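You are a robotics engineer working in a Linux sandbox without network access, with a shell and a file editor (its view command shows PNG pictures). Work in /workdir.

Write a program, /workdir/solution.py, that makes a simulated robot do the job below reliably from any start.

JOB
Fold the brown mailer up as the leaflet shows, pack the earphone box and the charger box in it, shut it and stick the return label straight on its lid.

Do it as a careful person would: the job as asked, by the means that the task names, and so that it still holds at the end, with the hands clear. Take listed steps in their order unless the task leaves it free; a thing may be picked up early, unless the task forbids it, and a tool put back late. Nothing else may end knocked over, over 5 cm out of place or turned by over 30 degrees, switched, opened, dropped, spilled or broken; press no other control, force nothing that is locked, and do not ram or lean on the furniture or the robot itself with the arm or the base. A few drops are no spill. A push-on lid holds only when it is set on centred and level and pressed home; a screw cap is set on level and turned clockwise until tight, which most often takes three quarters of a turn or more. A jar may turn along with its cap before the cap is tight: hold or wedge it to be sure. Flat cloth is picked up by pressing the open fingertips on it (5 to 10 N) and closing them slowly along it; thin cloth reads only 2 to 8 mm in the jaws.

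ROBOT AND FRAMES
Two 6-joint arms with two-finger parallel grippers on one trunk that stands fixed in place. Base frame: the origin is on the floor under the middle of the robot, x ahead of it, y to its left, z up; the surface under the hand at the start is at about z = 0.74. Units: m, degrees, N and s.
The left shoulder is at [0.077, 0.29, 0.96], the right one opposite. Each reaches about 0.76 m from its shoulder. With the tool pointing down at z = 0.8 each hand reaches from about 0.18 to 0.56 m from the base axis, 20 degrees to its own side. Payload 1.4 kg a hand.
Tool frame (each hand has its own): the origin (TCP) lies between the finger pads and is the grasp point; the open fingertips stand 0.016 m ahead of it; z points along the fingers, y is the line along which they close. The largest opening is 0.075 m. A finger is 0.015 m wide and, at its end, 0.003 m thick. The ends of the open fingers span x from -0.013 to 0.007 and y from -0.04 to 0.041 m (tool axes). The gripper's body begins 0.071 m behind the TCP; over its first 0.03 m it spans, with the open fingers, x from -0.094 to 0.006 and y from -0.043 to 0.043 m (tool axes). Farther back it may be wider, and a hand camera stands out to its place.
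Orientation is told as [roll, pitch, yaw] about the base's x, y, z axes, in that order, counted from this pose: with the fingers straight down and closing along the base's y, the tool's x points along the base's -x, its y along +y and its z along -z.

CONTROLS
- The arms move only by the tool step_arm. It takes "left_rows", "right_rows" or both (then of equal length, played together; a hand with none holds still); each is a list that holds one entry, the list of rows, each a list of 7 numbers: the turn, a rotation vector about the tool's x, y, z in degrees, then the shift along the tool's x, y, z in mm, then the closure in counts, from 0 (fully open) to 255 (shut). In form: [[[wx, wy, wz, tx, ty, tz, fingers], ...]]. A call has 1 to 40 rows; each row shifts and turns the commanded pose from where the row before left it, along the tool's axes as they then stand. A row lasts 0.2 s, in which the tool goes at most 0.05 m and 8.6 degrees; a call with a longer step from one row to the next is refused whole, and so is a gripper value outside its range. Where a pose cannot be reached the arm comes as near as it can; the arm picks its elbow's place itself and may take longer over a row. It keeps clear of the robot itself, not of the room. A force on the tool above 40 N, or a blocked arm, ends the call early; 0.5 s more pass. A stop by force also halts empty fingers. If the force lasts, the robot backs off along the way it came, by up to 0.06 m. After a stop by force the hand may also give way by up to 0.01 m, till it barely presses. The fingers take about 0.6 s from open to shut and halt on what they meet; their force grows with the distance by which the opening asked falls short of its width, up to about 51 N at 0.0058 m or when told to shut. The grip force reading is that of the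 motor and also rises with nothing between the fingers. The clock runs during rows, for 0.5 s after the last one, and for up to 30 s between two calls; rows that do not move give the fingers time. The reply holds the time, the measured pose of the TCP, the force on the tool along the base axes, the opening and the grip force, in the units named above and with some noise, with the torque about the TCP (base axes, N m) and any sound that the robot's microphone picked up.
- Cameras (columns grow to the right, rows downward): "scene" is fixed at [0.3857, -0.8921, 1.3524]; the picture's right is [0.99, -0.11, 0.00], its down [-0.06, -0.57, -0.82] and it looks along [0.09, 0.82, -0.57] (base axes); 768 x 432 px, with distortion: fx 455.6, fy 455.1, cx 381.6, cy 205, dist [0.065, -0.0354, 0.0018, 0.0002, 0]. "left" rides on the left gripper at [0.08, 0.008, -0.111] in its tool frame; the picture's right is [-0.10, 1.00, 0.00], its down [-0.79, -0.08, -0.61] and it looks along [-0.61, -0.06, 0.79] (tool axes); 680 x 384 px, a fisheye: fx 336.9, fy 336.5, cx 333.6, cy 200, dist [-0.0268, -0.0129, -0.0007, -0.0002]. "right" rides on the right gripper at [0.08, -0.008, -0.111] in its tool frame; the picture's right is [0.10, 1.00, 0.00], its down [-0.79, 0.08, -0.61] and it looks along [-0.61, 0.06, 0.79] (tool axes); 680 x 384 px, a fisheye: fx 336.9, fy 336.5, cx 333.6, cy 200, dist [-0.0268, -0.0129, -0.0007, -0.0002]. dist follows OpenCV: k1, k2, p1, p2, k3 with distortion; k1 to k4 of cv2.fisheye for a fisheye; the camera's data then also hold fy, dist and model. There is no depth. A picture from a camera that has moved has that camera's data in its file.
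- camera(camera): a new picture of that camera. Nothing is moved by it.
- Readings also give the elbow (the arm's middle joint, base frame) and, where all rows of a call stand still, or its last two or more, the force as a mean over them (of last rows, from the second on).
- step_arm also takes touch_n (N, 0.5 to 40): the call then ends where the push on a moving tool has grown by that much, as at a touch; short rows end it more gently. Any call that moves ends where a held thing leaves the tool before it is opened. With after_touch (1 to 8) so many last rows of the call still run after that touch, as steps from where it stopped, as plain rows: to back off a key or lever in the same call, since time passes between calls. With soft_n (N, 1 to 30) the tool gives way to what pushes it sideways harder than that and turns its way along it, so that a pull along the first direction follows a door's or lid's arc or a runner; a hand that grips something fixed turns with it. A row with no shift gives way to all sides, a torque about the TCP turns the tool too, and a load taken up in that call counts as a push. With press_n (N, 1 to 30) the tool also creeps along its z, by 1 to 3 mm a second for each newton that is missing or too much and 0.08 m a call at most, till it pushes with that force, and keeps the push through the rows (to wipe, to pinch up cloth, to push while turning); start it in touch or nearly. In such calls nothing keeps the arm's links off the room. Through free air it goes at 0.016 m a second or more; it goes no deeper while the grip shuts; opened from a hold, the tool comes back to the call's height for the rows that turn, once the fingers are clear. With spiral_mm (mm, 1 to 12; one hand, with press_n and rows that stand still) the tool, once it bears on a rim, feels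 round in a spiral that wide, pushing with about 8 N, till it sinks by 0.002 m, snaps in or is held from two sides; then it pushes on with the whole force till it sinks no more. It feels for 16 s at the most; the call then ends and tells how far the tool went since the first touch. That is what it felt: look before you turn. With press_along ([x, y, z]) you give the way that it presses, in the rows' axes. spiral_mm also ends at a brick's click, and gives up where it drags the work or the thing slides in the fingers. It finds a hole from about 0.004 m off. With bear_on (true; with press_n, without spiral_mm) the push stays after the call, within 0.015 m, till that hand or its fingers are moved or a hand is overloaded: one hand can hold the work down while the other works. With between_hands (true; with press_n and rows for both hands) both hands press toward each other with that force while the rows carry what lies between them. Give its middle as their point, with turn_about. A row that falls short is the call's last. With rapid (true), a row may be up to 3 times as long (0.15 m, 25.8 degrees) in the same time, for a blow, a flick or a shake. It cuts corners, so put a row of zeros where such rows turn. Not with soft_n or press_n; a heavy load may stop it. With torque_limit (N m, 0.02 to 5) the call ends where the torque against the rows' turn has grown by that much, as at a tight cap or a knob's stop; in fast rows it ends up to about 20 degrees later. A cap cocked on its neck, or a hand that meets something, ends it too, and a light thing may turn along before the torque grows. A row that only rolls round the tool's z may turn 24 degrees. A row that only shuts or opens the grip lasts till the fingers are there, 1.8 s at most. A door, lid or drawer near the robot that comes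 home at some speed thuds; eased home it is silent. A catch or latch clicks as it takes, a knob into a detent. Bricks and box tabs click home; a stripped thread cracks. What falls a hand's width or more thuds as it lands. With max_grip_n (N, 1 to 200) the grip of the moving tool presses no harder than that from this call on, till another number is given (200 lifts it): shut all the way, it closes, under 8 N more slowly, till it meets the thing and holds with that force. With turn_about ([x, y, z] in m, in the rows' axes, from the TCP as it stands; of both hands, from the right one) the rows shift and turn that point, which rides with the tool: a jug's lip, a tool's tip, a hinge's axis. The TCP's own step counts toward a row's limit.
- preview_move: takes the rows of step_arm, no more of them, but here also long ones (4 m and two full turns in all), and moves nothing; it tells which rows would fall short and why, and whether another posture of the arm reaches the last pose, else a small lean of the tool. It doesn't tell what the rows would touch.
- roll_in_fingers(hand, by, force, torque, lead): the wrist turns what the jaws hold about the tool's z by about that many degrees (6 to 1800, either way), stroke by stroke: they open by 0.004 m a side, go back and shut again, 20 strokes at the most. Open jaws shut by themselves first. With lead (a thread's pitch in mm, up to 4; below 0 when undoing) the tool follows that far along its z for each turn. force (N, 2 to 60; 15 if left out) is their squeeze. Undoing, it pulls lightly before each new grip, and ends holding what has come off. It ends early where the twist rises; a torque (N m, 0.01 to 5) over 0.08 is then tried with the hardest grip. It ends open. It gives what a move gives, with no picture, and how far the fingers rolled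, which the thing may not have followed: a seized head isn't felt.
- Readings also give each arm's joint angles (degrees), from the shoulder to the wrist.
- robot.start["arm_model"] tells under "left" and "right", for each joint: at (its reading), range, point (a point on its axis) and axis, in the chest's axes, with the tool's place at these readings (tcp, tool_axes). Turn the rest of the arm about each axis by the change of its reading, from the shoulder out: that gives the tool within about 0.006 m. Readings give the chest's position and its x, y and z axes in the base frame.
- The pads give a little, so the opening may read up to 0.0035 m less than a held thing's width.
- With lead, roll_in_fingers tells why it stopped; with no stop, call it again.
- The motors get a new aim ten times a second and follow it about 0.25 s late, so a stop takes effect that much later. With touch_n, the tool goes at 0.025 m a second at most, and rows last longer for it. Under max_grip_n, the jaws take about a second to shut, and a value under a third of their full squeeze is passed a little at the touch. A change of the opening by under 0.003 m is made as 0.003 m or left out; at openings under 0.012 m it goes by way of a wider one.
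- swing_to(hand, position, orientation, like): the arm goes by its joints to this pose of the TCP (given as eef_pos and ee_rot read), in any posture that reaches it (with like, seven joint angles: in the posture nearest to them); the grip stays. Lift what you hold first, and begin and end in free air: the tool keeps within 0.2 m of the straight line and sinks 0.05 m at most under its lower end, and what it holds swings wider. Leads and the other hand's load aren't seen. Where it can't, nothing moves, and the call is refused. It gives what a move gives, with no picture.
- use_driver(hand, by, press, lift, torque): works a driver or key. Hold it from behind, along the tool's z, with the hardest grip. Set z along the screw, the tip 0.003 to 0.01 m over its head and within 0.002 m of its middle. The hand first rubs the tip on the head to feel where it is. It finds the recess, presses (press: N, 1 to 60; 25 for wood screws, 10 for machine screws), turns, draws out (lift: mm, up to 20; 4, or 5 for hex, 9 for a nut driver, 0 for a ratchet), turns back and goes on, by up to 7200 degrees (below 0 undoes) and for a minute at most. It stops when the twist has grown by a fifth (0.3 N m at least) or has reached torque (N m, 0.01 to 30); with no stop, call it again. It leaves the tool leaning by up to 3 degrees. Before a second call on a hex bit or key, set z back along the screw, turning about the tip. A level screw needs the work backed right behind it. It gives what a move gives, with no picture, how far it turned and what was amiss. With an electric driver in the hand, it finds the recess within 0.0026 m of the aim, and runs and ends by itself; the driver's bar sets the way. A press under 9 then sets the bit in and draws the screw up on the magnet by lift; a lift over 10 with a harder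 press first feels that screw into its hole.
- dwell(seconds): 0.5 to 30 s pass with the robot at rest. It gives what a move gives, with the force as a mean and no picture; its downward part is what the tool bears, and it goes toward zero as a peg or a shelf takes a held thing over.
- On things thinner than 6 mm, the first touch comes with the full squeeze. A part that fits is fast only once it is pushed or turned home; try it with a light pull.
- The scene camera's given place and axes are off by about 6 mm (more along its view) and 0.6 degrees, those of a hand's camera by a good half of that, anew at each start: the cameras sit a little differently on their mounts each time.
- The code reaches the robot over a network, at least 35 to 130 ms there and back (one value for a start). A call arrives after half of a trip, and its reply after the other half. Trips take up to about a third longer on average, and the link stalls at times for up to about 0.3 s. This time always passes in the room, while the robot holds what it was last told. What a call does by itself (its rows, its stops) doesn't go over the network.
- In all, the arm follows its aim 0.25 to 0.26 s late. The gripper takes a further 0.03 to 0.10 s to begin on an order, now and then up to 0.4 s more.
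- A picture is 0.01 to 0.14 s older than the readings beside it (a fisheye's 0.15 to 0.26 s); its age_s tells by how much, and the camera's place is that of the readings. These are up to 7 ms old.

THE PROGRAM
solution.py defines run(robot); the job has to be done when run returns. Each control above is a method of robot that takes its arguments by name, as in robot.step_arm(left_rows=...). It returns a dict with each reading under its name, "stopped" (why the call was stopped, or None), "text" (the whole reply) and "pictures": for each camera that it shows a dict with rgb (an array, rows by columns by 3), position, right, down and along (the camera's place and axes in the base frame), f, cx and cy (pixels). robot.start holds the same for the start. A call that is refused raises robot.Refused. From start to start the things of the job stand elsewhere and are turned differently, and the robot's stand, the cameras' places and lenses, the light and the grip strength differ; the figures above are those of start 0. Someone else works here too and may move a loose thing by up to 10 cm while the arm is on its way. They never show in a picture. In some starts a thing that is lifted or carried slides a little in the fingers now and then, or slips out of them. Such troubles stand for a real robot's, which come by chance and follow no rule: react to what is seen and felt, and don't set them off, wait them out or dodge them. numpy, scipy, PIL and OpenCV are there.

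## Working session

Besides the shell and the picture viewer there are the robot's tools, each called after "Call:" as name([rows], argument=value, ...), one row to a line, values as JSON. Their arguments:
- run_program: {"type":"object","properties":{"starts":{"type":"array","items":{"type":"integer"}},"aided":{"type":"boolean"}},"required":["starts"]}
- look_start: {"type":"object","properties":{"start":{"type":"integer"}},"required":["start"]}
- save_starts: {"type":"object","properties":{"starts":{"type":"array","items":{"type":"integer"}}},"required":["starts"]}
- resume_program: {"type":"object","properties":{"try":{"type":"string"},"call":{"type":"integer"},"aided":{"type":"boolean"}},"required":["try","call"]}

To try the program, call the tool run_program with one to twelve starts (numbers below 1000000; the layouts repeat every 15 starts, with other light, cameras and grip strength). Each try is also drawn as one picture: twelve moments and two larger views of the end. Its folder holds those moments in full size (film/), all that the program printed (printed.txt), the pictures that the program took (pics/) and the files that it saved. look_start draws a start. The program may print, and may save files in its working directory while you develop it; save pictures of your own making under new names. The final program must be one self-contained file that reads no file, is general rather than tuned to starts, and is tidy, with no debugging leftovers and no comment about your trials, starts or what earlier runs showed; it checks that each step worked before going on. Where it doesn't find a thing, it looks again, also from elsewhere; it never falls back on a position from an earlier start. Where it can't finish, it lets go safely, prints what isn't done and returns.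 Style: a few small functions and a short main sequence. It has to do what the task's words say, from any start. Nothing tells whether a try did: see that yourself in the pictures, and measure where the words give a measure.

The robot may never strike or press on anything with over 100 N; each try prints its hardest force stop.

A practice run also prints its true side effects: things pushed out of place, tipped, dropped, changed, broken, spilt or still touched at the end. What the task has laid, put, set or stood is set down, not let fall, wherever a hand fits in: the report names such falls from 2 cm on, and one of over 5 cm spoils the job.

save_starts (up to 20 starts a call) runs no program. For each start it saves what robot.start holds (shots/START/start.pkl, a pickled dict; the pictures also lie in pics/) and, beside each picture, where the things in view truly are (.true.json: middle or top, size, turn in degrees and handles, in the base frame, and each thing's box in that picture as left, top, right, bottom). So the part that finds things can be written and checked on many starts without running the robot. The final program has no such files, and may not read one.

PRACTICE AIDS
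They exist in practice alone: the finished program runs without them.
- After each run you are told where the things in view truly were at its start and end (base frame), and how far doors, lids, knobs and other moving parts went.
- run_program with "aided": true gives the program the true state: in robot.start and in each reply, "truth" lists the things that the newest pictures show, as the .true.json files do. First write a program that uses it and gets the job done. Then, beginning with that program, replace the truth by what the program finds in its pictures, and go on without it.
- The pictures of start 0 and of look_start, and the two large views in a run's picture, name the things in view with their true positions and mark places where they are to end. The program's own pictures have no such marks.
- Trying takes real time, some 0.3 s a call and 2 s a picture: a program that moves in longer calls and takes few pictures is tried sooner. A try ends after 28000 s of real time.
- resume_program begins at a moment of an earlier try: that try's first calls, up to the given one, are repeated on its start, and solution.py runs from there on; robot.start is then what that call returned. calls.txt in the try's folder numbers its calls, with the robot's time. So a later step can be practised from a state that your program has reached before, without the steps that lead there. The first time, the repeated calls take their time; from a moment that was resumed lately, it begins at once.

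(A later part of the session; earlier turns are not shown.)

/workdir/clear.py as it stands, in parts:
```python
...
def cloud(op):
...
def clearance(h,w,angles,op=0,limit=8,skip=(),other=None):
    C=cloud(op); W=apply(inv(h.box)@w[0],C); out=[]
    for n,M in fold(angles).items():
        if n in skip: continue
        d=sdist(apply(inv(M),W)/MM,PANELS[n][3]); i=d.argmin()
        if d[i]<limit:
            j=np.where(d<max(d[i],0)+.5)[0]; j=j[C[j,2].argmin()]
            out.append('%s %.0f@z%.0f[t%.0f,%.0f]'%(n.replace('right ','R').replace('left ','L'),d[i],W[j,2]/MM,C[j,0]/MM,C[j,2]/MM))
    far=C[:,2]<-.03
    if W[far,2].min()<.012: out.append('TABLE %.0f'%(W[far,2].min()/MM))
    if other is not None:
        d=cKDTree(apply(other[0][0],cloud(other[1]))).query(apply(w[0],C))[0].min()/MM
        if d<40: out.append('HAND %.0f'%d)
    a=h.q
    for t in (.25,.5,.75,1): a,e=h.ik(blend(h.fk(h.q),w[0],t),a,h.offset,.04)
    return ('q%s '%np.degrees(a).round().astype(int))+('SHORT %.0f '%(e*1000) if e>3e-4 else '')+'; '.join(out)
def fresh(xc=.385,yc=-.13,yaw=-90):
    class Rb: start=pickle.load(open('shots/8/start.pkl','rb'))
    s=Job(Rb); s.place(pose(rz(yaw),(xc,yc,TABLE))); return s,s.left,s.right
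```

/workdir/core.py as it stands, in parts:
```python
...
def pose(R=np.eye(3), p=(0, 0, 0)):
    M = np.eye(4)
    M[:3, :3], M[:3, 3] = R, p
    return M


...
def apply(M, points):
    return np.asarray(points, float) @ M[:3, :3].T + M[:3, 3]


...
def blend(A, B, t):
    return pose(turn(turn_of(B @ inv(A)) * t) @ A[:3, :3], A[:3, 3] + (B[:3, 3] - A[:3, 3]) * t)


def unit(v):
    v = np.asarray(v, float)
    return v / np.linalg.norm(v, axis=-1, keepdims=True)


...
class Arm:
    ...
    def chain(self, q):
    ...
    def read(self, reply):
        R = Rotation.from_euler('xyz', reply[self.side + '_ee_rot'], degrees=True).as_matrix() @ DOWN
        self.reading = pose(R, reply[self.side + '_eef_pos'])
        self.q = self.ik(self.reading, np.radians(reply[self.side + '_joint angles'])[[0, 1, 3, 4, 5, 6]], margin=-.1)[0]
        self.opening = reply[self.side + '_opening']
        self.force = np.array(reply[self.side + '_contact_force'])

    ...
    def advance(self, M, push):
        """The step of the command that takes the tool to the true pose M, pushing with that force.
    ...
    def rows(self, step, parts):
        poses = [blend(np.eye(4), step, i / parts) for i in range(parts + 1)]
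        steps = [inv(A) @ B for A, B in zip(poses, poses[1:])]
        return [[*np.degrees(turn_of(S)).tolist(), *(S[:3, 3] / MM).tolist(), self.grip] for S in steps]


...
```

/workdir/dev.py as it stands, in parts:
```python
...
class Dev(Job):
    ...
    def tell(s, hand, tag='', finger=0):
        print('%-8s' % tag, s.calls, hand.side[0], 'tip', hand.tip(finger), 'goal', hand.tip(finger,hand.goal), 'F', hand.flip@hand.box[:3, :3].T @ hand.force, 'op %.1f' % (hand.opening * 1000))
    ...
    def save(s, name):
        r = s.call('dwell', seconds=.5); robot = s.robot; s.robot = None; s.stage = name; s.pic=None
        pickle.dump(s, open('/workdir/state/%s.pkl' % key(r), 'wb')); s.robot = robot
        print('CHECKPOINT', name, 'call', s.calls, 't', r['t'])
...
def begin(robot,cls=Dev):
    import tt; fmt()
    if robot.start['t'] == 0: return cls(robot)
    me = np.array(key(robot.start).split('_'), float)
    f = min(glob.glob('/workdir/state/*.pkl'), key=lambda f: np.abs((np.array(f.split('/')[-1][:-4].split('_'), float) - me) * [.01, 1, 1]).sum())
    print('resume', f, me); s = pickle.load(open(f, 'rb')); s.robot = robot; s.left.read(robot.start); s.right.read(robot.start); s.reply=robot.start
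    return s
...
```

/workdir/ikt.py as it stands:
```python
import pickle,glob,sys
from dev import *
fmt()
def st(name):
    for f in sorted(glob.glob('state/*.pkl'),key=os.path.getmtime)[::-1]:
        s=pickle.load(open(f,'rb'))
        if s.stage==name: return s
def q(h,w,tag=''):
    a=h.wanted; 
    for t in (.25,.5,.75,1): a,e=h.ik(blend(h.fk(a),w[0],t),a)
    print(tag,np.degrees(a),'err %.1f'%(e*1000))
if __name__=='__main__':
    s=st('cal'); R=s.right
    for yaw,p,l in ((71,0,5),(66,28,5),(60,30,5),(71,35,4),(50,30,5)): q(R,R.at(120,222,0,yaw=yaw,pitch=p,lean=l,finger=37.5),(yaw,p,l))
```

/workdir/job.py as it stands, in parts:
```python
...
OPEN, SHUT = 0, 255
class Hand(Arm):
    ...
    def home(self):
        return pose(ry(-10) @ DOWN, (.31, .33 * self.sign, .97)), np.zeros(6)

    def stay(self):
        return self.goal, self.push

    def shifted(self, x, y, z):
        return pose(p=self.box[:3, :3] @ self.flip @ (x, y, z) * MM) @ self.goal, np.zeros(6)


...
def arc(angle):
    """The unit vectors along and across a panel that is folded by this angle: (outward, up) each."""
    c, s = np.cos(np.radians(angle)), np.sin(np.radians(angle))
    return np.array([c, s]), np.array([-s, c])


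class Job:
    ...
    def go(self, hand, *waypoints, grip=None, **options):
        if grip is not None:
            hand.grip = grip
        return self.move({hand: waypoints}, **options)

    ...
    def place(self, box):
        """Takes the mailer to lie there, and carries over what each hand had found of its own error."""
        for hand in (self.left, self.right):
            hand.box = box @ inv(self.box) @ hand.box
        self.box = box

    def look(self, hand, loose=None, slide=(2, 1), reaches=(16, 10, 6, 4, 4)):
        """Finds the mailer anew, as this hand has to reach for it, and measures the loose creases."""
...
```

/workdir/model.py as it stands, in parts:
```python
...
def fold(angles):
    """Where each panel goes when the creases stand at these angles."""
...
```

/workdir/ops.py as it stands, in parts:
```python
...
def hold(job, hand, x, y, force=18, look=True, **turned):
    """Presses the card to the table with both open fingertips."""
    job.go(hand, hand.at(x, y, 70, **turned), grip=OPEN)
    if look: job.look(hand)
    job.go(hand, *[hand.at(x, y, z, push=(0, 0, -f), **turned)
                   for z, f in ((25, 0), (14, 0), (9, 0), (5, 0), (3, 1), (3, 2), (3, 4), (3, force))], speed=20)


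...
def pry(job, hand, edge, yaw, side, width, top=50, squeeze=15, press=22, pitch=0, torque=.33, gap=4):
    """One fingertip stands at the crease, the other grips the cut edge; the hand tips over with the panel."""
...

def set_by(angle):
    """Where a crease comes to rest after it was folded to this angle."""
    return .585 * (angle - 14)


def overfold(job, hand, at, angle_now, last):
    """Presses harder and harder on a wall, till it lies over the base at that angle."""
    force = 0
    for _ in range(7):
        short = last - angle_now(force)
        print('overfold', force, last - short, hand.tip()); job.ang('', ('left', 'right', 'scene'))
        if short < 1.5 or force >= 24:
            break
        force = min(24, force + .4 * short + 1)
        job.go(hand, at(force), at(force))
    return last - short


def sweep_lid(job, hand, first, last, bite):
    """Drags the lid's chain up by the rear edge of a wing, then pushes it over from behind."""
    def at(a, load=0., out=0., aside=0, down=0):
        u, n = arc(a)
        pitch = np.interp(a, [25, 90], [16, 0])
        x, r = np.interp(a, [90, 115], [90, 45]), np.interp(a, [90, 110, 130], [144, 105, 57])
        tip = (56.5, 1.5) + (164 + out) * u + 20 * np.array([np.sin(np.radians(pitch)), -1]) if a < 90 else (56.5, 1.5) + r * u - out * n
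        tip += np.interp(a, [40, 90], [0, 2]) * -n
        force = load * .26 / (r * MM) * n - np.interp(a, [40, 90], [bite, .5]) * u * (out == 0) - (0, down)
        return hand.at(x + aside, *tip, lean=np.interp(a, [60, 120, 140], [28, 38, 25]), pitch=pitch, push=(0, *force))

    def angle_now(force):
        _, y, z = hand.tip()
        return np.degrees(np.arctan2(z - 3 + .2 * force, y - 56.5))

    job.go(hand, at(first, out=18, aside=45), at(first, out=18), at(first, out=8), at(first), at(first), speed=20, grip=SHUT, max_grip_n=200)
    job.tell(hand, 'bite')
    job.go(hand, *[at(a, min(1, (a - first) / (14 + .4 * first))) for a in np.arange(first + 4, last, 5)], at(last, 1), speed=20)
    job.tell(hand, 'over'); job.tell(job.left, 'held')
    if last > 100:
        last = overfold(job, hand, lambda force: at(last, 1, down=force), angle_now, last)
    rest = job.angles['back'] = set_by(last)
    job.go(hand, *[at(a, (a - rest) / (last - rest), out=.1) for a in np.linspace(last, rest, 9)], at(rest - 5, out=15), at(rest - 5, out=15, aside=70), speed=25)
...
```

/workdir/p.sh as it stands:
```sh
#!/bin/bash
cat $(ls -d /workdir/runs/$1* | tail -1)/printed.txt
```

```bash
cd /workdir && cat > t1.py <<'E'
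from clear import *
s,L,R=fresh(.385,-.13)
def at(hand,a):
    u, n = arc(a)
    roll=22
    tip = (56.5, 1.5) + 68*u + 15*np.array([-np.sin(np.radians(roll-14)),-1]) if a<80 else (56.5,1.5)+ 55*u-1.5*n
    return hand.at(45,-tip[0],tip[1],yaw=90,pitch=32,roll=roll,finger=3)
for H,op in ((R.at(15,27,3,yaw=68,pitch=38),30),(R.at(25,27,3,yaw=70,pitch=36),36),(R.at(25,22,3,yaw=75,pitch=40),30)):
  print(R.tip(op/2,H[0]),R.tip(-op/2,H[0]))
  for a in (20,120,135,147):
    print(a,clearance(L,at(L,a),{'back':84,'front':a},other=(H,op)),'|',clearance(R,H,{'back':84,'front':a},op,skip=['base']))
E
python3 t1.py
```

```text
[20.6 40.9  3. ] [ 9.4 13.1  3. ]
20 q[ 68  33 125 -16  95 -31] front 1@z25[t6,-2] | q[ 15  31 127  -2  61 -46] back 7@z72[t-21,-50]; lid -1@z144[t-94,-84]
120 q[ 56  33 112  -3  88 -40] front 0@z50[t6,16]; HAND 37 | q[ 15  31 127  -2  61 -46] front -1@z60[t3,-53]; back 7@z72[t-21,-50]; lid -1@z144[t-94,-84]; Rfront ear -0@z48[t82,-100]
135 q[ 55  35 110  -4  87 -41] front -0@z41[t6,16]; HAND 25 | q[ 15  31 127  -2  61 -46] front -1@z48[t6,-41]; back 7@z72[t-21,-50]; lid -1@z144[t-94,-84]; Rfront ear 8@z48[t77,-97]
147 q[ 54  37 109  -5  87 -42] front -0@z32[t6,16]; HAND 15 | q[ 15  31 127  -2  61 -46] front -1@z39[t3,-26]; back 7@z72[t-21,-50]; lid -1@z144[t-94,-84]
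[31.2 43.9  3. ] [18.8 10.1  3. ]
20 q[ 68  33 125 -16  95 -31] front 1@z25[t6,-2] | q[ 14  31 125   2  61 -50] back 3@z70[t-17,-50]; lid -1@z140[t-89,-84]
120 q[ 56  33 112  -3  88 -40] front 0@z50[t6,16] | q[ 14  31 125   2  61 -50] front -1@z61[t-1,-50]; back 3@z70[t-17,-50]; lid -1@z140[t-89,-84]; Rfront ear 5@z53[t77,-97]
135 q[ 55  35 110  -4  87 -41] front -0@z41[t6,16]; HAND 28 | q[ 14  31 125   2  61 -50] front -1@z49[t6,-41]; back 3@z70[t-17,-50]; lid -1@z140[t-89,-84]
147 q[ 54  37 109  -5  87 -42] front -0@z32[t6,16]; HAND 19 | q[ 14  31 125   2  61 -50] front -1@z37[t6,-26]; back 3@z70[t-17,-50]; lid -1@z140[t-89,-84]
[28.9 36.5  3. ] [21.1  7.5  3. ]
20 q[ 68  33 125 -16  95 -31] front 1@z25[t6,-2] | q[ 12  31 126   2  55 -56] lid -1@z131[t-94,-67]
120 q[ 56  33 112  -3  88 -40] front 0@z50[t6,16]; HAND 35 | q[ 12  31 126   2  55 -56] front -1@z56[t6,-53]; lid -1@z131[t-94,-67]; Rfront ear 1@z44[t77,-97]
135 q[ 55  35 110  -4  87 -41] front -0@z41[t6,16]; HAND 23 | q[ 12  31 126   2  55 -56] front -1@z49[t3,-41]; lid -1@z131[t-94,-67]
147 q[ 54  37 109  -5  87 -42] front -0@z32[t6,16]; HAND 16 | q[ 12  31 126   2  55 -56] front -1@z37[t6,-29]; lid -1@z131[t-94,-67]
```

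```bash
cd /workdir && python3 - <<'E'
s=open('ops.py').read()
a=s.index('def set_by')
s=s[:a]+'''def set_by(angle):
    """Where a crease comes to rest after it was folded to this angle."""
    return .62 * (angle - 14)


def wall_pusher(hand, wall):
    """Waypoints of the shut fingers that hook a wall (the back wall by a wing) and push it over the base."""
    def at(a, load=0., out=0., down=0):
        u, n = arc(a)
        if wall == 'back':
            way, rim, r, slope, bite = 1, 164, np.interp(a, [90, 110, 130], [144, 105, 57]), np.interp(a, [25, 90], [106, 90]), 3
            x, turned = np.interp(a, [90, 115], [90, 45]), dict(pitch=slope - 90, lean=np.interp(a, [60, 120, 140], [28, 38, 25]))
        else:
            way, rim, r, slope, bite = -1, 67, np.interp(a, [85, 110], [52, 57]), 82, 4
            x, turned = -15, dict(yaw=90, pitch=20, roll=22, finger=-3)
        tip = (56.5, 1.5) + rim * u - (rim - r) * arc(max(a, slope))[0] - np.interp(a, [40, 90], [0, 2]) * n + (out, 0)
        force = load * .26 / (r * MM) * n - np.interp(a, [45, 90], [bite, 0]) * u * (out == 0) - (0, down)
        return hand.at(x, way * tip[0], tip[1], push=(0, way * force[0], force[1]), **turned)
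    return at


def fold_wall(job, hand, wall, down=14, last=147):
    at, first, rest = wall_pusher(hand, wall), job.angles[wall], set_by(last)
    job.go(hand, hand.raised(at(first, out=20), 50), at(first, out=20), at(first, out=8), at(first), at(first), speed=25, grip=SHUT, max_grip_n=200)
    job.tell(hand, 'bite')
    job.go(hand, *[at(a, min(1, (a - first) / (14 + .6 * first))) for a in np.arange(first + 4, last, 6)], at(last, 1), *[at(last, 1, down=down)] * 2, speed=20)
    job.tell(hand, 'over'); job.tell(job.left, 'held'); job.ang('', ('left', 'right', 'scene'))
    job.go(hand, *[at(a, (a - rest) / (last - rest), out=.1) for a in np.linspace(last, rest, 8)], at(rest, out=15), hand.raised(at(rest, out=15), 60), speed=25)
    job.angles[wall] = rest


def drag(job, hand, target):
    """Slides the mailer there, under the hand that holds it down."""
    (M, push), start, way = hand.stay(), job.box, target[:3, 3] - job.box[:3, 3]
    light = np.r_[unit(way + 1e-9) * 3 + (0, 0, -8), 0, 0, 0]
    job.go(hand, (M, light), *[(blend(start, target, t) @ inv(start) @ M, light) for t in np.linspace(.1, 1, 10)], (target @ inv(start) @ M, push))
    job.place(target)


def fold_back_wall(job):
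    L, R = job.left, job.right
    job.go(L, L.home())
    pry(job, R, (111, 120.5), 90, 1, 64, top=52)
    assert job.angles['back'] > 4
    job.go(R, R.at(170, 100, 110), R.at(150, 220, 60, lean=28, pitch=15), grip=SHUT, max_grip_n=200)
    hold(job, L, 205, 0, 26, look=False, yaw=90, pitch=35)
    job.look(R, {'back': 8})
    fold_wall(job, R, 'back')
    job.go(R, R.at(220, 80, 200, lean=20), R.at(220, -40, 150, 75, 30), R.at(150, -40, 110, 75, 30))
    job.look(R, {'back': 10, 'lid': 5}); job.ang()
    assert job.angles['back'] > 70
    drag(job, L, pose(rz(-90), (.393, -.125, TABLE)))
    job.look(R, slide=(8, 3)); job.ang()
    job.save('back')


def fold_front_wall(job):
    L, R = job.left, job.right
    pry(job, R, (45, -123), 90, -1, 66.5, top=52)
    assert job.angles['front'] > 8
    fold_wall(job, R, 'front')
    job.go(R, R.at(150, -40, 130, 75, 30), R.at(200, 0, 90, 90, 30))
    job.look(R, {'back': 5, 'front': 10}); job.ang()
    job.save('front')
'''
open('ops.py','w').write(s)
s=open('job.py').read()
s=s.replace('''    def shifted(self''','''    def raised(self, waypoint, by):
        return pose(p=(0, 0, by * MM)) @ waypoint[0], np.zeros(6)

    def shifted(self''')
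open('job.py','w').write(s)
E
cat > t1.py <<'E'
from clear import *
from ops import *
s,L,R=fresh(.385,-.13)
H=L.at(205,0,3,yaw=90,pitch=35)
for wall,base in (('front',{'back':84}),('back',{})):
  at=wall_pusher(R,wall)
  for a in (20,50,80,100,120,135,147):
    A={**base,wall:a}; print(a,R.tip(0,at(a)[0]),clearance(R,at(a),A,other=(H,75)),'|',clearance(L,H,A,75,skip=['left inner']))
for a in (0,25,52): print(clearance(R,R.at(45,-56.5,3,yaw=90,lean=a-2.5,finger=33),{'back':84,'front':a},66))
E
python3 t1.py
```

```text
20 [ -15.  -114.6   10.7] q[ 51  12 156 -18  93 -44] front -1@z25[t3,1] | q[ 26  35 116  12  59 -59] 
50 [-15.  -95.   38.8] q[ 47   6 152  -7  91 -47] front -1@z53[t3,1] | q[ 26  35 116  12  59 -59] 
80 [-15.  -64.8  53.5] q[ 42   7 146  -2  89 -52] front -1@z69[t3,1] | q[ 26  35 116  12  59 -59] 
100 [-15.  -46.1  57.1] q[ 39   9 142   0  88 -54] front -1@z68[t3,7] | q[ 26  35 116  12  59 -59] 
120 [-15. -27.  53.] q[ 37  12 139   0  86 -56] front -1@z58[t3,13] | q[ 26  35 116  12  59 -59] 
135 [-15.  -14.8  44.3] q[ 35  16 137  -2  86 -57] front -1@z47[t0,16] | q[ 26  35 116  12  59 -59] 
147 [-15.   -7.   35.3] q[ 34  19 136  -4  85 -58] front -1@z37[t3,16] | q[ 26  35 116  12  59 -59] 
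20 [ 90.  216.1  38.4] q[-1 70 42 51 63  7] Rwing -1@z59[t6,-8] | q[ 26  35 116  12  59 -59] 
50 [ 90.  165.6 107.2] q[-1 58 49 62 62  4] Rwing -1@z128[t6,-8] | q[ 26  35 116  12  59 -59] 
80 [ 90.   87.4 142.7] q[-2 44 68 66 59 -1] lid 6@z147[t6,13]; Rwing -0@z161[t6,-5] | q[ 26  35 116  12  59 -59] 
100 [ 72.   36.9 124.5] q[-1 36 87 57 55 -1] lid 0@z125[t6,13]; Rwing 2@z133[t6,1] | q[ 26  35 116  12  59 -59] 
120 [45.  17.7 72.6] q[  2  38 100  41  52   2] lid -0@z72[t6,16] | q[ 26  35 116  12  59 -59] 
135 [45.  17.6 43.2] q[  6  39 100  38  62   6] back -1@z43[t6,16]; lid 7@z51[t6,4] | q[ 26  35 116  12  59 -59] 
147 [45.   9.8 34.2] q[  7  38 103  35  65   8] back -1@z34[t6,16]; lid 8@z40[t6,7] | q[ 26  35 116  12  59 -59] 
q[ 38  25 131  21  92 -52] base -0@z3[t-6,16]; front -0@z3[t-9,13]
q[ 30  40 105  54  79 -62] base -1@z3[t-6,16]; front -0@z31[t-9,13]
q[ 24  61  75  86  72 -72] SHORT 4 base -1@z2[t-9,13]; front -1@z55[t-9,13]; lid -1@z179[t-70,-198]; flap -1@z180[t-19,-198]
```

```bash
cd /workdir && python3 - <<'E'
s=open('clear.py').read()
s=s.replace("    C=cloud(op); W=","""    a=h.q
    for t in (.25,.5,.75,1): a,e=h.ik(blend(h.fk(h.q),w[0],t),a,h.offset,.04)
    F,ax,pt=h.chain(a); I=inv(F); c=apply(I,(0,0,0))*0+(-.044,0,-.186); d=unit(I[:3,:3]@ax[4]); d=d*np.sign(d@(I[:3,:3]@(F[:3,3]-pt[3]))); e1=unit(np.cross(d,(0,0,1)))
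    motor=[c+d*l+.03*(np.cos(t)*e1+np.sin(t)*np.array([0,0,1])) for l in np.arange(-.07,.096,.008) for t in np.arange(0,6.28,.25)]
    C=np.r_[cloud(op),motor]; W=""")
s=s.replace("""    a=h.q
    for t in (.25,.5,.75,1): a,e=h.ik(blend(h.fk(h.q),w[0],t),a,h.offset,.04)
    return""","    return")
open('clear.py','w').write(s)
E
cat > t1.py <<'E'
from clear import *
from ops import *
s,L,R=fresh(.385,-.13)
F,ax,pt=R.chain(R.q); print(apply(inv(F),pt)*1000, ax@F[:3,:3])
for x,p in ((45,0),(75,25),(80,35)):
  for a in (0,35,45,52): print(x,p,a,clearance(R,R.at(x,-56.5,3,yaw=90,lean=0,roll=2.5-a,pitch=p,finger=33),{'back':84,'front':a},66,skip=['base','front']))
E
python3 t1.py
```

```text
[[ 200.8 -205.2   93.4]
 [ 185.2 -192.3   52.6]
 [ 146.3 -162.1 -206.8]
 [ -44.4   -0.4 -240.3]
 [ -74.    25.6 -166.4]
 [ -43.9    0.1 -131. ]] [[-0.  -0.  -1. ]
 [ 0.6  0.8 -0. ]
 [ 0.6  0.8 -0. ]
 [ 0.6  0.8 -0. ]
 [ 0.8 -0.6  0. ]
 [ 0.   0.   1. ]]
45 0 0 q[ 38  25 131  21  92 -52] 
45 0 35 q[ 27  49  93  68  76 -66] lid -1@z176[t-39,-201]; flap -1@z193[t-61,-216]
45 0 45 q[ 26  59  79  82  73 -71] lid -1@z178[t-75,-203]; flap -1@z193[t-52,-215]
45 0 52 q[ 24  61  75  86  72 -72] SHORT 4 lid -1@z179[t-70,-198]; flap -1@z203[t-33,-216]
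75 25 0 q[ 16  15 146   9  67 -73] 
75 25 35 q[ 11  42 105  61  60 -80] lid -1@z168[t-82,-175]; flap 1@z178[t-83,-182]; Rwing -1@z142[t-29,-172]
75 25 45 q[ 10  52  92  75  59 -82] lid -1@z166[t-75,-175]; flap 7@z177[t-75,-182]; Rwing -1@z154[t-30,-186]
75 25 52 q[  9  59  82  85  58 -83] lid -1@z162[t-74,-168]; Rwing -1@z143[t-15,-180]
80 35 0 q[  7  17 148   9  56 -82] Rfront ear 6@z7[t6,7]
80 35 35 q[  5  42 107  60  53 -85] Rfront ear 6@z45[t6,7]; Router 8@z10[t6,1]; Rwing -1@z154[t-73,-168]
80 35 45 q[  4  52  94  74  52 -86] Rfront ear 6@z53[t6,7]; Router 7@z10[t6,-2]; Rwing -1@z150[t-70,-168]
80 35 52 q[  4  59  85  84  52 -87] back 6@z68[t-100,-65]; lid 6@z68[t-100,-65]; Rfront ear 6@z58[t6,7]; Router 5@z8[t6,-2]; Rwing -1@z150[t-68,-168]
```

```bash
cd /workdir && python3 - <<'E'
s=open('ops.py').read()
s=s.replace("pry(job, R, (45, -123), 90, -1, 66.5, top=52)","pry(job, R, (72, -123), 90, -1, 66.5, top=48, pitch=22)")
open('ops.py','w').write(s)
E
cat > solution.py <<'E'
import sys; sys.path.insert(0,'/workdir')
from dev import *
from ops import *
def run(robot):
    s=begin(robot); fold_back_wall(s); fold_front_wall(s)
E
```

```text
(no output)
```

Call:
resume_program(try="runs/032_start8", call=63, aided=true)

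```text
start 8: the program ran to its end; ended at 172 s after 64 calls; force stops 0; side effects: return box left inner is still touched; picture: runs/035_start8/film.png
truly, at the start (base frame, m): brown mailer middle [0.346, -0.119, 0.741], turned -91.0 degrees; earphone box middle [0.285, 0.273, 0.749], turned 2.0 degrees; brown mailer inside top [0.35, -0.119, 0.743], turned -91.0 degrees; charger box middle [0.406, 0.283, 0.75], turned -30.0 degrees; return label middle [0.547, 0.166, 0.815], turned -59.0 degrees; brown mailer left inner wall middle [0.348, 0.081, 0.741], turned to 0.0 degrees (shut 90.0, open 0.0); brown mailer front wall middle [0.256, -0.118, 0.741], turned to 0.0 degrees (shut 90.0, open 0.0); brown mailer left wall top middle [0.348, 0.045, 0.741], turned to 0.0 degrees (shut 90.0, open 0.0); brown mailer left front ear middle [0.259, -0.003, 0.741], turned to -0.0 degrees (shut 90.0, open 0.0); brown mailer left outer wall middle [0.347, 0.008, 0.741], turned to -0.0 degrees (shut 90.0, open 0.0); brown mailer right front ear middle [0.257, -0.233, 0.741], turned to -0.0 degrees (shut 90.0, open 0.0); label feeder middle [0.582, 0.187, 0.777], turned -59.0 degrees; brown mailer right outer wall middle [0.345, -0.246, 0.741], turned to -0.0 degrees (shut 90.0, open 0.0); brown mailer back wall middle [0.436, -0.12, 0.741], turned to -0.0 degrees (shut 90.0, open 0.0); brown mailer left back ear middle [0.436, -0.005, 0.741], turned to 0.0 degrees (shut 90.0, open 0.0); brown mailer right wall top middle [0.345, -0.283, 0.741], turned to 0.0 degrees (shut 90.0, open 0.0)
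truly, at the end (base frame, m): brown mailer middle [0.367, -0.126, 0.742], turned -93.0 degrees; earphone box middle [0.285, 0.273, 0.749], turned 2.0 degrees; brown mailer inside top [0.371, -0.126, 0.743], turned -93.0 degrees; return label middle [0.547, 0.166, 0.815], turned -59.0 degrees; brown mailer left inner wall middle [0.377, 0.074, 0.741], turned to 0.4 degrees (shut 90.0, open 0.0); brown mailer left wall top middle [0.375, 0.038, 0.741], turned to -0.4 degrees (shut 90.0, open 0.0); brown mailer left outer wall middle [0.374, 0.001, 0.742], turned to -0.0 degrees (shut 90.0, open 0.0); brown mailer right inner wall middle [0.357, -0.326, 0.742], turned to -0.0 degrees (shut 90.0, open 0.0); brown mailer right wall top middle [0.359, -0.289, 0.742], turned to 0.2 degrees (shut 90.0, open 0.0); brown mailer left back ear middle [0.449, -0.015, 0.767], turned to -7.2 degrees (shut 90.0, open 0.0); brown mailer left front ear middle [0.285, -0.006, 0.749], turned to 0.3 degrees (shut 90.0, open 0.0); brown mailer right outer wall middle [0.361, -0.253, 0.742], turned to 0.1 degrees (shut 90.0, open 0.0); brown mailer right back ear middle [0.438, -0.244, 0.767], turned to -7.2 degrees (shut 90.0, open 0.0); brown mailer right lid wing middle [0.484, -0.239, 0.844], turned to 0.1 degrees (shut 90.0, open 0.0); brown mailer right front ear middle [0.274, -0.236, 0.749], turned to 0.4 degrees (shut 90.0, open 0.0); brown mailer left lid wing middle [0.495, -0.025, 0.844], turned to -0.0 degrees (shut 90.0, open 0.0)
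truly, parts that move: brown mailer left inner wall turns from 90 (shut) to 0 (open) degrees: 0 at the start, 0 to 0.6 on the way, 0.4 at the end; brown mailer front wall turns from 90 (shut) to 0 (open) degrees: 0 at the start, 0 to 43.8 on the way, 13.3 at the end; brown mailer left wall top turns from 90 (shut) to 0 (open) degrees: 0 at the start, -0.6 to 0 on the way, -0.4 at the end; brown mailer left front ear turns from 90 (shut) to 0 (open) degrees: -0 at the start, -0 to 0.3 on the way, 0.3 at the end; brown mailer left outer wall turns from 90 (shut) to 0 (open) degrees: -0 at the start, -0.3 to -0 on the way, -0 at the end; brown mailer right front ear turns from 90 (shut) to 0 (open) degrees: -0 at the start, -0 to 0.5 on the way, 0.4 at the end; brown mailer right outer wall turns from 90 (shut) to 0 (open) degrees: -0 at the start, -0 to 0.4 on the way, 0.1 at the end; brown mailer back wall turns from 90 (shut) to 0 (open) degrees: -0 at the start, -0 to 145.1 on the way, 57.3 at the end
48.9] F [ 0.3 -2.7 23.9] op 59.8
  ANG top 76 [0.344, -0.118, 0.742] -91.0 0 back=49 Rback ear=3
  ANG set 80 [0.349, -0.117, 0.759] -92.0 17 back=17
look 85 right True 68 / 112 moved [-4.8  1.3  0.6] box [ 353.8 -116.2] -90.4 back 16(17)
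bite     86 r tip [ 91.8 214.4  24.7] goal [ 90.  219.6  27.7] F [-0.6  1.2  0.4] op 0.0
over     87 r tip [48.1 -0.3 40.1] goal [45.   9.8 34.2] F [ 1.9  0.5 19.5] op 0.0
held     87 l tip [211.2 -11.7  -5.2] goal [205.3  -2.1   3. ] F [ 1.5 -0.4 26.3] op 74.8
  ANG  90 [0.343, -0.117, 0.741] -92.0 0 back=145 Lback ear=-17 Rback ear=-17
  IK SHORT 92 1.3 [('right', array([ -2.7,  -1.6, 133.3,  44.4,  63.2, -73.6]))]
look 94 right True 183 / 322 moved [3.6 6.5 0.5] box [ 353.1 -115.5] -91.7 back 78(145?) lid 2(2?)
  ANG  95 [0.344, -0.117, 0.742] -92.0 0 back=145? Lback ear=-7 Rback ear=-7
look 98 right True 136 / 323 moved [ 1.6 11.4 -1.1] box [ 387.2 -123.8] -91.5 
  ANG  99 [0.367, -0.126, 0.742] -93.0 0 back=145? Lback ear=-7 Rback ear=-7
CHECKPOINT back call 100 t 134.1
look 103 right True 111 / 217 moved [ 0.3  4.5 -5.7] box [ 385.4 -124. ] -92.5 
look 106 right True 110 / 206 moved [1.9 1.3 1. ] box [ 383.9 -123.9] -92.9 
edge     107 r tip [  75.4 -132.    -1.5] goal [  72.  -126.9   -0.3] F [1.1 0.4 3.6] op 74.5
edge     109 r tip [  78.  -130.2   -3. ] goal [  72.  -122.8    0.1] F [ 1.2  0.5 20.3] op 66.3
edge     110 r tip [  77.3 -127.3   -2.9] goal [  72.  -120.3    0.2] F [ 0.9  0.6 22.1] op 61.2
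edge     111 r tip [  76.5 -101.3   40.8] goal [  71.9 -103.3   45.8] F [ 2.2 -1.7 22. ] op 60.9
  ANG top 112 [0.367, -0.126, 0.741] -93.0 0 back=145? front=44 Lback ear=-7 Rback ear=-7
  ANG set 116 [0.367, -0.126, 0.742] -93.0 0 back=145? front=13 Lback ear=-7 Rback ear=-7
  NOTE 117 157.3 ["right hand out of reach, approached as far as the arm can: row 7 (row 7: the arm would meet the robot's body; short by 0.005 m and 2.0 degrees)"]
bite     117 r tip [   1.  -127.8   57.7] goal [   1.  -127.8   57.7] F [-0.3 -0.2  0.1] op 0.0
over     118 r tip [  8.8 -41.4   1.5] goal [-15.   -7.   35.3] F [-1.4  1.   2.5] op 0.0
held     118 l tip [210.6 -15.6  -5. ] goal [203.3  -7.5   3. ] F [ 1.9 -3.5 26.1] op 74.8
  ANG  121 [0.367, -0.126, 0.742] -93.0 0 back=57 front=13 Lback ear=-7 Rback ear=-7
look 125 right True 76 / 345 moved [-1.7  2.4  4.5] box [ 382.8 -124.2] -93.4 back 74(57?) front 68(13?)
  ANG  126 [0.367, -0.126, 0.742] -93.0 0 back=57? front=13? Lback ear=-7 Rback ear=-7
CHECKPOINT front call 127 t 172.2
```

```bash
cd /workdir
cat > solution.py <<'E'
import sys; sys.path.insert(0,'/workdir')
from dev import *
from ops import *
import copy
def ok(s,h,w):
    g=copy.copy(h); rows=[g.rows(g.advance(*x),1)[0] for x in (h.raised(w,100),w)]
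    t=s.robot.preview_move(**{h.side+'_rows':[rows]}); ok.t=t
    return g.shortfall<3e-4 and 'short' not in t['text']
def run(robot):
    s=begin(robot); L,R=s.left,s.right; s.go(L,L.home()); s.go(R,R.home())
    for kw in (dict(yaw=90),dict(yaw=90,pitch=22),dict(yaw=110),dict(yaw=110,pitch=22),dict(yaw=70,pitch=22)):
        out=[]
        for y in (-.05,-.12,-.19,-.26):
            lo,hi=.13,.29
            for _ in range(5):
                x=(lo+hi)/2; s.place(pose(rz(-90),(x,y,TABLE)))
                if ok(s,R,R.at(0,0,2,finger=-37.5,**kw)): hi=x
                else: lo=x; why=ok.t['text']
            out.append(round(hi,3))
        print(kw,out,why[:150])
    print(ok.t)
E
```

```text
(no output)
```

Call:
resume_program(try="runs/032_start8", call=63)

```text
start 8: the program ran to its end; ended at 75 s after 102 calls; force stops 0; side effects: none; picture: runs/036_start8/film.png
truly, at the start (base frame, m): brown mailer middle [0.346, -0.119, 0.741], turned -91.0 degrees; earphone box middle [0.285, 0.273, 0.749], turned 2.0 degrees; brown mailer inside top [0.35, -0.119, 0.743], turned -91.0 degrees; charger box middle [0.406, 0.283, 0.75], turned -30.0 degrees; return label middle [0.547, 0.166, 0.815], turned -59.0 degrees; brown mailer left inner wall middle [0.348, 0.081, 0.741], turned to 0.0 degrees (shut 90.0, open 0.0); brown mailer front wall middle [0.256, -0.118, 0.741], turned to 0.0 degrees (shut 90.0, open 0.0); brown mailer left wall top middle [0.348, 0.045, 0.741], turned to 0.0 degrees (shut 90.0, open 0.0); brown mailer left front ear middle [0.259, -0.003, 0.741], turned to -0.0 degrees (shut 90.0, open 0.0); brown mailer left outer wall middle [0.347, 0.008, 0.741], turned to -0.0 degrees (shut 90.0, open 0.0); brown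 mailer right front ear middle [0.257, -0.233, 0.741], turned to -0.0 degrees (shut 90.0, open 0.0); label feeder middle [0.582, 0.187, 0.777], turned -59.0 degrees; brown mailer right outer wall middle [0.345, -0.246, 0.741], turned to -0.0 degrees (shut 90.0, open 0.0); brown mailer back wall middle [0.436, -0.12, 0.741], turned to -0.0 degrees (shut 90.0, open 0.0); brown mailer left back ear middle [0.436, -0.005, 0.741], turned to 0.0 degrees (shut 90.0, open 0.0); brown mailer right wall top middle [0.345, -0.283, 0.741], turned to 0.0 degrees (shut 90.0, open 0.0)
truly, at the end (base frame, m): brown mailer middle [0.346, -0.119, 0.741], turned -91.0 degrees; earphone box middle [0.285, 0.273, 0.749], turned 2.0 degrees; brown mailer inside top [0.35, -0.119, 0.743], turned -91.0 degrees; charger box middle [0.406, 0.283, 0.75], turned -30.0 degrees; return label middle [0.547, 0.166, 0.815], turned -59.0 degrees; brown mailer right inner wall middle [0.344, -0.319, 0.741], turned to 0.0 degrees (shut 90.0, open 0.0); brown mailer right wall top middle [0.345, -0.283, 0.741], turned to 0.0 degrees (shut 90.0, open 0.0); brown mailer right outer wall middle [0.345, -0.246, 0.741], turned to -0.0 degrees (shut 90.0, open 0.0); brown mailer right front ear middle [0.257, -0.233, 0.741], turned to -0.0 degrees (shut 90.0, open 0.0); brown mailer right back ear middle [0.434, -0.235, 0.741], turned to 0.0 degrees (shut 90.0, open 0.0); brown mailer front wall middle [0.256, -0.118, 0.741], turned to 0.0 degrees (shut 90.0, open 0.0); brown mailer left inner wall middle [0.348, 0.081, 0.741], turned to 0.0 degrees (shut 90.0, open 0.0); brown mailer right lid wing middle [0.524, -0.227, 0.741], turned to 0.0 degrees (shut 90.0, open 0.0); brown mailer back wall middle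 [0.436, -0.12, 0.741], turned to -0.0 degrees (shut 90.0, open 0.0); green day flag middle [0.582, 0.443, 0.77], turned -90.0 degrees; brown mailer left wall top middle [0.348, 0.045, 0.741], turned to 0.0 degrees (shut 90.0, open 0.0)
truly, parts that move: brown mailer left inner wall turns from 90 (shut) to 0 (open) degrees: 0 at the start, 0 to 0 on the way, 0 at the end; brown mailer front wall turns from 90 (shut) to 0 (open) degrees: 0 at the start, 0 to 0 on the way, 0 at the end; brown mailer left wall top turns from 90 (shut) to 0 (open) degrees: 0 at the start, 0 to 0 on the way, 0 at the end; brown mailer left front ear turns from 90 (shut) to 0 (open) degrees: -0 at the start, -0 to -0 on the way, -0 at the end; brown mailer left outer wall turns from 90 (shut) to 0 (open) degrees: -0 at the start, -0 to -0 on the way, -0 at the end; brown mailer right front ear turns from 90 (shut) to 0 (open) degrees: -0 at the start, -0 to -0 on the way, -0 at the end; brown mailer right outer wall turns from 90 (shut) to 0 (open) degrees: -0 at the start, -0 to -0 on the way, -0 at the end; brown mailer back wall turns from 90 (shut) to 0 (open) degrees: -0 at the start, -0 to -0 on the way, -0 at the end
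resume /workdir/state/64.7_0.3509_-0.3375.pkl [64.7  0.4 -0.3]
{'yaw': 90} [0.195, 0.2, 0.2, 0.2] right hand would fall short: row 2 (row 2: the arm would meet the robot's body; short by 0.052 m and 1.0 degrees; no clear posture reaches the last po
{'yaw': 90, 'pitch': 22} [0.2, 0.2, 0.2, 0.205] right hand would fall short: row 2 (row 2: the arm would meet the robot's body; short by 0.051 m and 1.0 degrees; no clear posture reaches the last po
{'yaw': 110} [0.23, 0.23, 0.23, 0.23] right hand would fall short: row 2 (row 2: the arm would meet the robot's body; short by 0.053 m and 1.0 degrees; no clear posture reaches the last po
{'yaw': 110, 'pitch': 22} [0.22, 0.22, 0.22, 0.225] right hand would fall short: row 2 (row 2: the arm would meet the robot's body; short by 0.006 m and 0.0 degrees; another posture of the arm reaches t
{'yaw': 70, 'pitch': 22} [0.205, 0.21, 0.21, 0.21] right hand would fall short: row 2 (row 2: the arm would meet the robot's body; short by 0.054 m and 1.0 degrees; no clear posture reaches the last po
{'stopped': None, 'text': "right hand would fall short: row 2 (row 2: the arm would meet the robot's body; short by 0.054 m and 1.0 degrees; no clear posture reaches the last pose from here; it does with the tool turned by [-14.0, 5.0, 1.0] degrees about the base axes)", 'right hand would fall short': "row 2 (row 2: the arm would meet the robot's body; short by 0.054 m and 1.0 degrees; no clear posture reaches the last pose from here; it does with the tool turned by [-14.0, 5.0, 1.0] degrees about the base axes)", 'pictures': {}}
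```

```bash
cd /workdir
cat > t1.py <<'E'
from clear import *
A={'back':81,'front':81,**{s+' '+e+' ear':90 for s in ('left','right') for e in ('front','back')}}
for xc,yc in ((.36,-.15),(.42,-.13)):
  s,L,R=fresh(xc,yc)
  for h in (L,R):
    for p in (25,):
      for a in (0,35,50): print(xc,h.side,p,a,clearance(h,h.at(167,0,3,lean=2.5-a,pitch=p,finger=-32),{**A,h.side+' inner':a},64,skip=[h.side+' '+n for n in ('inner','top','outer')]))
s,L,R=fresh(.36,-.15)
B={**A,'left outer':90,'left top':90,'left inner':90}
for w in (L.at(25,-8,3,yaw=80,pitch=33),L.at(25,-8,3,yaw=70,pitch=35),L.at(28,0,3,yaw=60,pitch=35)):
    print(clearance(L,w,B,40,skip=['base']))
    for v,op in ((R.at(45,0,95,pitch=25,finger=-37),75),(R.at(42,0,70,pitch=25,finger=-30),60),(R.at(42,0,70,pitch=25,lean=15,finger=-30),60),(R.at(80,0,25,pitch=25,finger=-7),14)): print('   ',clearance(R,v,B,op,other=(w,40),skip=['right outer','right top','right inner']))
E
python3 t1.py
```

```text
0.36 left 25 0 q[ 42  33 118   9 105  40] 
0.36 left 25 35 q[ 53  55  77  58 129  49] lid 4@z85[t-100,-59]; Lback ear 4@z73[t-72,-56]; Lwing -1@z81[t-100,-53]
0.36 left 25 50 q[ 56  74  48  86 136  56] SHORT 0 back -1@z62[t-100,-59]; lid -1@z69[t-100,-56]; Lfront ear -1@z61[t-9,-84]; Lback ear -1@z59[t-53,-62]; Lwing -1@z76[t-100,-53]
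0.36 right 25 0 q[-12  20 142  -5  83 -10] 
0.36 right 25 35 q[ 12  22 141  -6 124  -3] lid 4@z85[t-100,-59]; Rback ear 4@z73[t-72,-56]; Rwing -1@z81[t-100,-53]
0.36 right 25 50 q[ 20  30 137  -2 141   2] back -1@z62[t-100,-59]; lid -1@z69[t-100,-56]; Rfront ear -1@z61[t-9,-84]; Rback ear -1@z59[t-53,-62]; Rwing -1@z76[t-100,-53]
0.42 left 25 0 q[ 34  38 108  11 102  32] 
0.42 left 25 35 q[ 46  59  69  56 130  40] lid 4@z85[t-100,-59]; Lback ear 4@z73[t-72,-56]; Lwing -1@z81[t-100,-53]
0.42 left 25 50 q[ 49  79  35  86 139  47] back -1@z62[t-100,-59]; lid -1@z69[t-100,-56]; Lfront ear -1@z61[t-9,-84]; Lback ear -1@z59[t-53,-62]; Lwing -1@z76[t-100,-53]
0.42 right 25 0 q[ -6  28 128   0  85  -5] 
0.42 right 25 35 q[ 13  31 125   2 125  -1] lid 4@z85[t-100,-59]; Rback ear 4@z73[t-72,-56]; Rwing -1@z81[t-100,-53]
0.42 right 25 50 q[ 20  38 120   7 141   1] back -1@z62[t-100,-59]; lid -1@z69[t-100,-56]; Rfront ear -1@z61[t-9,-84]; Rback ear -1@z59[t-53,-62]; Rwing -1@z76[t-100,-53]
q[ 53  49  89  11  75 -23] front 6@z68[t6,-62]
    q[ 14   3 133  20  96  13] HAND 9
    q[ 16   7 135  13  97  15] HAND 1
    q[  7   7 140   6  79  12] HAND 7
    q[ 13  15 140   1  96  12] lid 7@z130[t-100,-50]; Rfront ear 2@z60[t6,-23]; Rback ear 2@z61[t-28,-8]; Rwing 7@z130[t-100,-50]; HAND 10
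q[ 54  48  94   4  81 -14] front 1@z67[t6,-62]; Ltop 1@z69[t6,-65]; Linner 1@z69[t6,-65]
    q[ 14   3 133  20  96  13] HAND 8
    q[ 16   7 135  13  97  15] HAND 1
    q[  7   7 140   6  79  12] HAND 5
    q[ 13  15 140   1  96  12] lid 7@z130[t-100,-50]; Rfront ear 2@z60[t6,-23]; Rback ear 2@z61[t-28,-8]; Rwing 7@z130[t-100,-50]; HAND 9
q[54 48 95  3 86 -5] front 4@z69[t6,-65]; Lback ear 3@z62[t6,-56]; Louter 2@z69[t6,-65]; Ltop -1@z69[t6,-65]; Linner -1@z69[t3,-62]
    q[ 14   3 133  20  96  13] HAND 2
    q[ 16   7 135  13  97  15] HAND 1
    q[  7   7 140   6  79  12] HAND 2
    q[ 13  15 140   1  96  12] lid 7@z130[t-100,-50]; Rfront ear 2@z60[t6,-23]; Rback ear 2@z61[t-28,-8]; Rwing 7@z130[t-100,-50]; HAND 11
```

```bash
cd /workdir && cat runs/014*/solution.py; ./p.sh 014 | cut -c1-170; cat runs/015*/solution.py | head -40
```

```text
import sys; sys.path.insert(0,'/workdir')
from dev import *
def run(robot):
    s=begin(robot)
    L,R=s.left,s.right; B=s.at
    FWD=rz(90)@DOWN   # body toward the lid
    tip=(0,0,.016); X=s.box[:3,0]; Z=np.array([0,0,1.])
    Lr=DOWN
    s.go(L,B(Lr,(-60,0,40)),grip=0); s.relook(L); s.go(L,B(Lr,(-60,0,3)),speed=.012)
    L.push=np.array([0,0,-18]); s.go(L,*[L.goal]*6); s.tell(L,'hold',tip); s.save('held')
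    f=(0,-.0385,.016)
    for n,(tilt,F,step,top) in enumerate([(10,9,6,54),(10,11,8,80),(0,11,8,96)]):
        Rr=ry(tilt)@FWD; R.push=X*0
        s.go(R,B(Rr,(250,0,60),f),B(Rr,(240,0,25),f),grip=0)
        if n==0: s.relook(R)
        R.push=-Z*3
        s.go(R,B(Rr,(238,0,0),f),speed=.008); s.tell(R,'down',f)
        s.go(R,B(Rr,(230,0,0),f),speed=.008)
        R.push=-X*F-Z*2; s.go(R,*[R.goal]*4);s.tell(R,'push',f); s.tell(L,'hold',tip)
        path=[]
        for th in np.radians(np.arange(step,top+1,step)):
            path.append((B(Rr,(163+67*np.cos(th),0,67*np.sin(th)),f),-F*(X*np.cos(th)+Z*np.sin(th))+min(th*6,4)*(-X*np.sin(th)+Z*np.cos(th))))
        s.play({R:path}); s.tell(R,'arc',f); s.tell(L,'hold',tip); s.angles('',('right',))
        R.push=X*0
        s.go(R,R.goal,R.goal,B(Rr,(230,0,90),f),B(Rr,(260,0,90),f)); T=s.angles('free',('right','scene'))
        if T['brown mailer right inner wall']['now']>3: break
    s.call('dwell',seconds=10); s.angles('10s',('right',))
    s.save('side')
resume /workdir/state/30.6_0.3051_-0.2958.pkl [30.6  0.3 -0.3]
relook left 136 0.35 [3.5 3.1 0.2]
hold       21 left now [-61.6  -4.2   0.6] goal [-59.9   0.    3. ] F [-1.2 -2.  18.6] op 74.9
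CHECKPOINT held call 22 t 40.2
relook right 146 0.28 [2.8 4.9 5.5]
down       26 right now [238.3  -2.3   0.8] goal [238.    0.1   0. ] F [-0.7  0.1  6.3] op 74.9
push       28 right now [228.5  -1.3   1.3] goal [230.  -0.   0.] F [6.9 0.8 4. ] op 74.9
hold       28 left now [-61.7  -4.    0.6] goal [-59.9   0.    3. ] F [-0.9 -1.7 20. ] op 74.9
arc        29 right now [200.8  -2.   56.1] goal [202.4  -0.1  54.2] F [7.5 0.4 5.6] op 74.9
hold       29 left now [-62.5  -3.9   0.7] goal [-59.9   0.    3. ] F [-1.1 -0.6 19.1] op 74.9
  ANG  [0.382, -0.038, 0.741] -83.0 0 riw=42 rwt=11
  ANG free [0.382, -0.038, 0.741] -83.0 0 riw=17
  ANG 10s [0.382, -0.038, 0.741] -83.0 0 riw=17
CHECKPOINT side call 36 t 63.0
import sys; sys.path.insert(0,'/workdir')
from dev import *
def run(robot):
    s=begin(robot)
    L,R=s.left,s.right; B=s.at
    FWD=rz(90)@DOWN   # body toward the lid
    tip=(0,0,.016); X=s.box[:3,0]; Z=np.array([0,0,1.])
    Rr=ry(35)@FWD; f=(0,.001,.016)
    s.go(R,B(Rr,(250,0,40),f),B(Rr,(245,0,6),f),B(Rr,(220,0,6),f),grip=255,speed=.012)
    for top in (60,80,100,120,140,160):
        path=[B(ry(35-max(0,np.degrees(th)-80)*.5)@FWD,(165+48*np.cos(th),0,3+48*np.sin(th)),f) for th in np.radians(np.arange(10,top+1,10))]
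        s.go(R,*path,speed=.012); s.tell(R,'arc%d'%top,f); s.angles('',('right',))
        s.go(R,*path[::-1],speed=.012); s.angles('free',('right',))
    s.go(R,B(Rr,(260,0,90),f)); s.angles('free',('right','scene'))
```

```bash
cd /workdir && cat > t1.py <<'E'
from clear import *
def solve(h,name,a,A,z,r=38,**kw):
    A={**A,name:a}; M=fold(A)[name]; C=cloud(0); I=inv(M); p=np.array([90+r,(1 if 'back' in name else -1)*(56.5+z),-40.])
    for _ in range(12):
        tip=h.flip@apply(M,p*[h.flip[0,0],1,1]*MM)/MM
        P=apply(I@inv(h.box)@h.at(*tip,**kw)[0],C)/MM; P[:,0]*=h.flip[0,0]
        Y=np.abs(P[:,1]); m=(Y<np.interp(P[:,0],[116,141],[120,105]))&(P[:,0]>85)&(P[:,0]<175)&(P[:,2]>-80)&(P[:,2]<60)
        m2=m&(P[:,0]<141); m2=m2 if m2.any() else m
        i=np.where(m2)[0]; i=i[P[i,2]>P[i,2].max()-.7]; c=P[i].mean(0)
        p[2]-=P[i,2].max(); p[0]+=.6*(90+r-c[0])
    return tip,c
s,L,R=fresh(.385,-.15)
for h in (R,L):
  print(h.side)
  A={'back':81,'front':81}; n=h.side+' front ear'
  for a in (-10,30,60,90,120,150,170):
    kw=dict(yaw=90,pitch=32); tip,c=solve(h,n,a,A,36,**kw); print(a,tip,'r%.0f z%.0f'%(c[0]-90,abs(c[1])-56.5),clearance(h,h.at(*tip,**kw),{**A,n:a},skip=[n],limit=12))
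  A={'back':81,'front':81,n:90}; n=h.side+' back ear'
  for a,kw in ((-15,(0,5,42)),(30,(0,15,42)),(60,(10,30,38)),(90,(30,38,22)),(120,(55,40,0)),(150,(70,35,-15)),(170,(75,30,-20))):
    kw=dict(zip(('yaw','pitch','lean'),kw)); tip,c=solve(h,n,a,A,30,**kw); print(a,tip,'r%.0f z%.0f'%(c[0]-90,abs(c[1])-56.5),clearance(h,h.at(*tip,**kw),{**A,n:a},skip=[n],limit=12))
E
python3 t1.py
```

```text
right
-10 [119.4 -80.3  34.2] r38 z55 q[ -5  13 138  32  58 -96] 
30 [136.5 -52.1  38.6] r38 z54 q[  -8   18  130   37   58 -100] 
60 [123.2 -37.9  40.9] r38 z54 q[ -5  20 127  36  58 -96] 
90 [104.4 -25.8  42.8] r38 z55 q[ -2  21 125  35  58 -92] 
120 [ 85.1 -27.   42.6] r38 z53 q[  2  20 126  33  58 -88] 
150 [ 70.1 -40.   40.6] r38 z51 q[  5  18 130  29  58 -84] 
170 [ 60.4 -51.6  38.7] r38 z48 q[  7  16 133  26  58 -81] front 3@z69[t6,-20]
-15 [87.7 80.5 28.1] r38 z55 q[-8 54 83 44 48 -6] Rwing -1@z123[t1,-84]
30 [114.   53.5  32.4] r38 z51 q[-13  42 105  25  46  -4] Rwing 4@z129[t-39,-67]
60 [112.1  31.   35.9] r38 z33 q[-14  31 124   6  46  -6] Rwing 6@z128[t-76,-50]
90 [96.3 17.2 38.1] r38 z40 q[ -7  23 131   3  53 -22] Rwing -1@z145[t-96,-62]
120 [81.2 25.1 36.9] r38 z44 q[  1  20 134   0  59 -47] lid 8@z165[t-94,-67]; Rwing 8@z165[t-94,-67]
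150 [67.6 38.2 34.8] r38 z40 q[  7  19 136  -5  66 -61] 
170 [61.8 50.7 32.8] r38 z37 q[ 11  21 135  -6  71 -64] back 7@z40[t-6,16]
left
-10 [119.4 -80.3  34.2] r38 z55 q[ 49  29 116  10  69 -37] 
30 [136.5 -52.1  38.6] r38 z54 q[ 44  30 113  13  67 -42] 
60 [123.2 -37.9  40.9] r38 z54 q[ 44  33 107  16  67 -42] 
90 [104.4 -25.8  42.8] r38 z55 q[ 44  37 100  19  68 -41] 
120 [ 85.1 -27.   42.6] r38 z53 q[ 46  39  97  20  69 -39] 
150 [ 70.1 -40.   40.6] r38 z51 q[ 49  40  96  19  70 -37] 
170 [ 60.4 -51.6  38.7] r38 z48 q[ 51  40  97  18  70 -35] front 3@z69[t6,-20]
-15 [87.7 80.5 28.1] r38 z55 q[28 59 74 19 57 39] Lwing -1@z131[t1,-84]
30 [114.   53.5  32.4] r38 z51 q[ 29  45 102  -4  64  44] Lwing 4@z129[t-39,-67]
60 [112.1  31.   35.9] r38 z33 q[ 34  38 116 -19  73  41] Lwing 6@z128[t-76,-50]
90 [96.3 17.2 38.1] r38 z40 q[ 40  37 112 -10  79  22] Lwing -1@z145[t-96,-62]
120 [81.2 25.1 36.9] r38 z44 q[ 45  39 103  -2  84  -8] lid 8@z165[t-94,-67]; Lwing 8@z165[t-94,-67]
150 [67.6 38.2 34.8] r38 z40 q[ 49  43  96   3  89 -26] 
170 [61.8 50.7 32.8] r38 z37 q[ 50  47  89   9  93 -32] back 7@z40[t-6,16]
```

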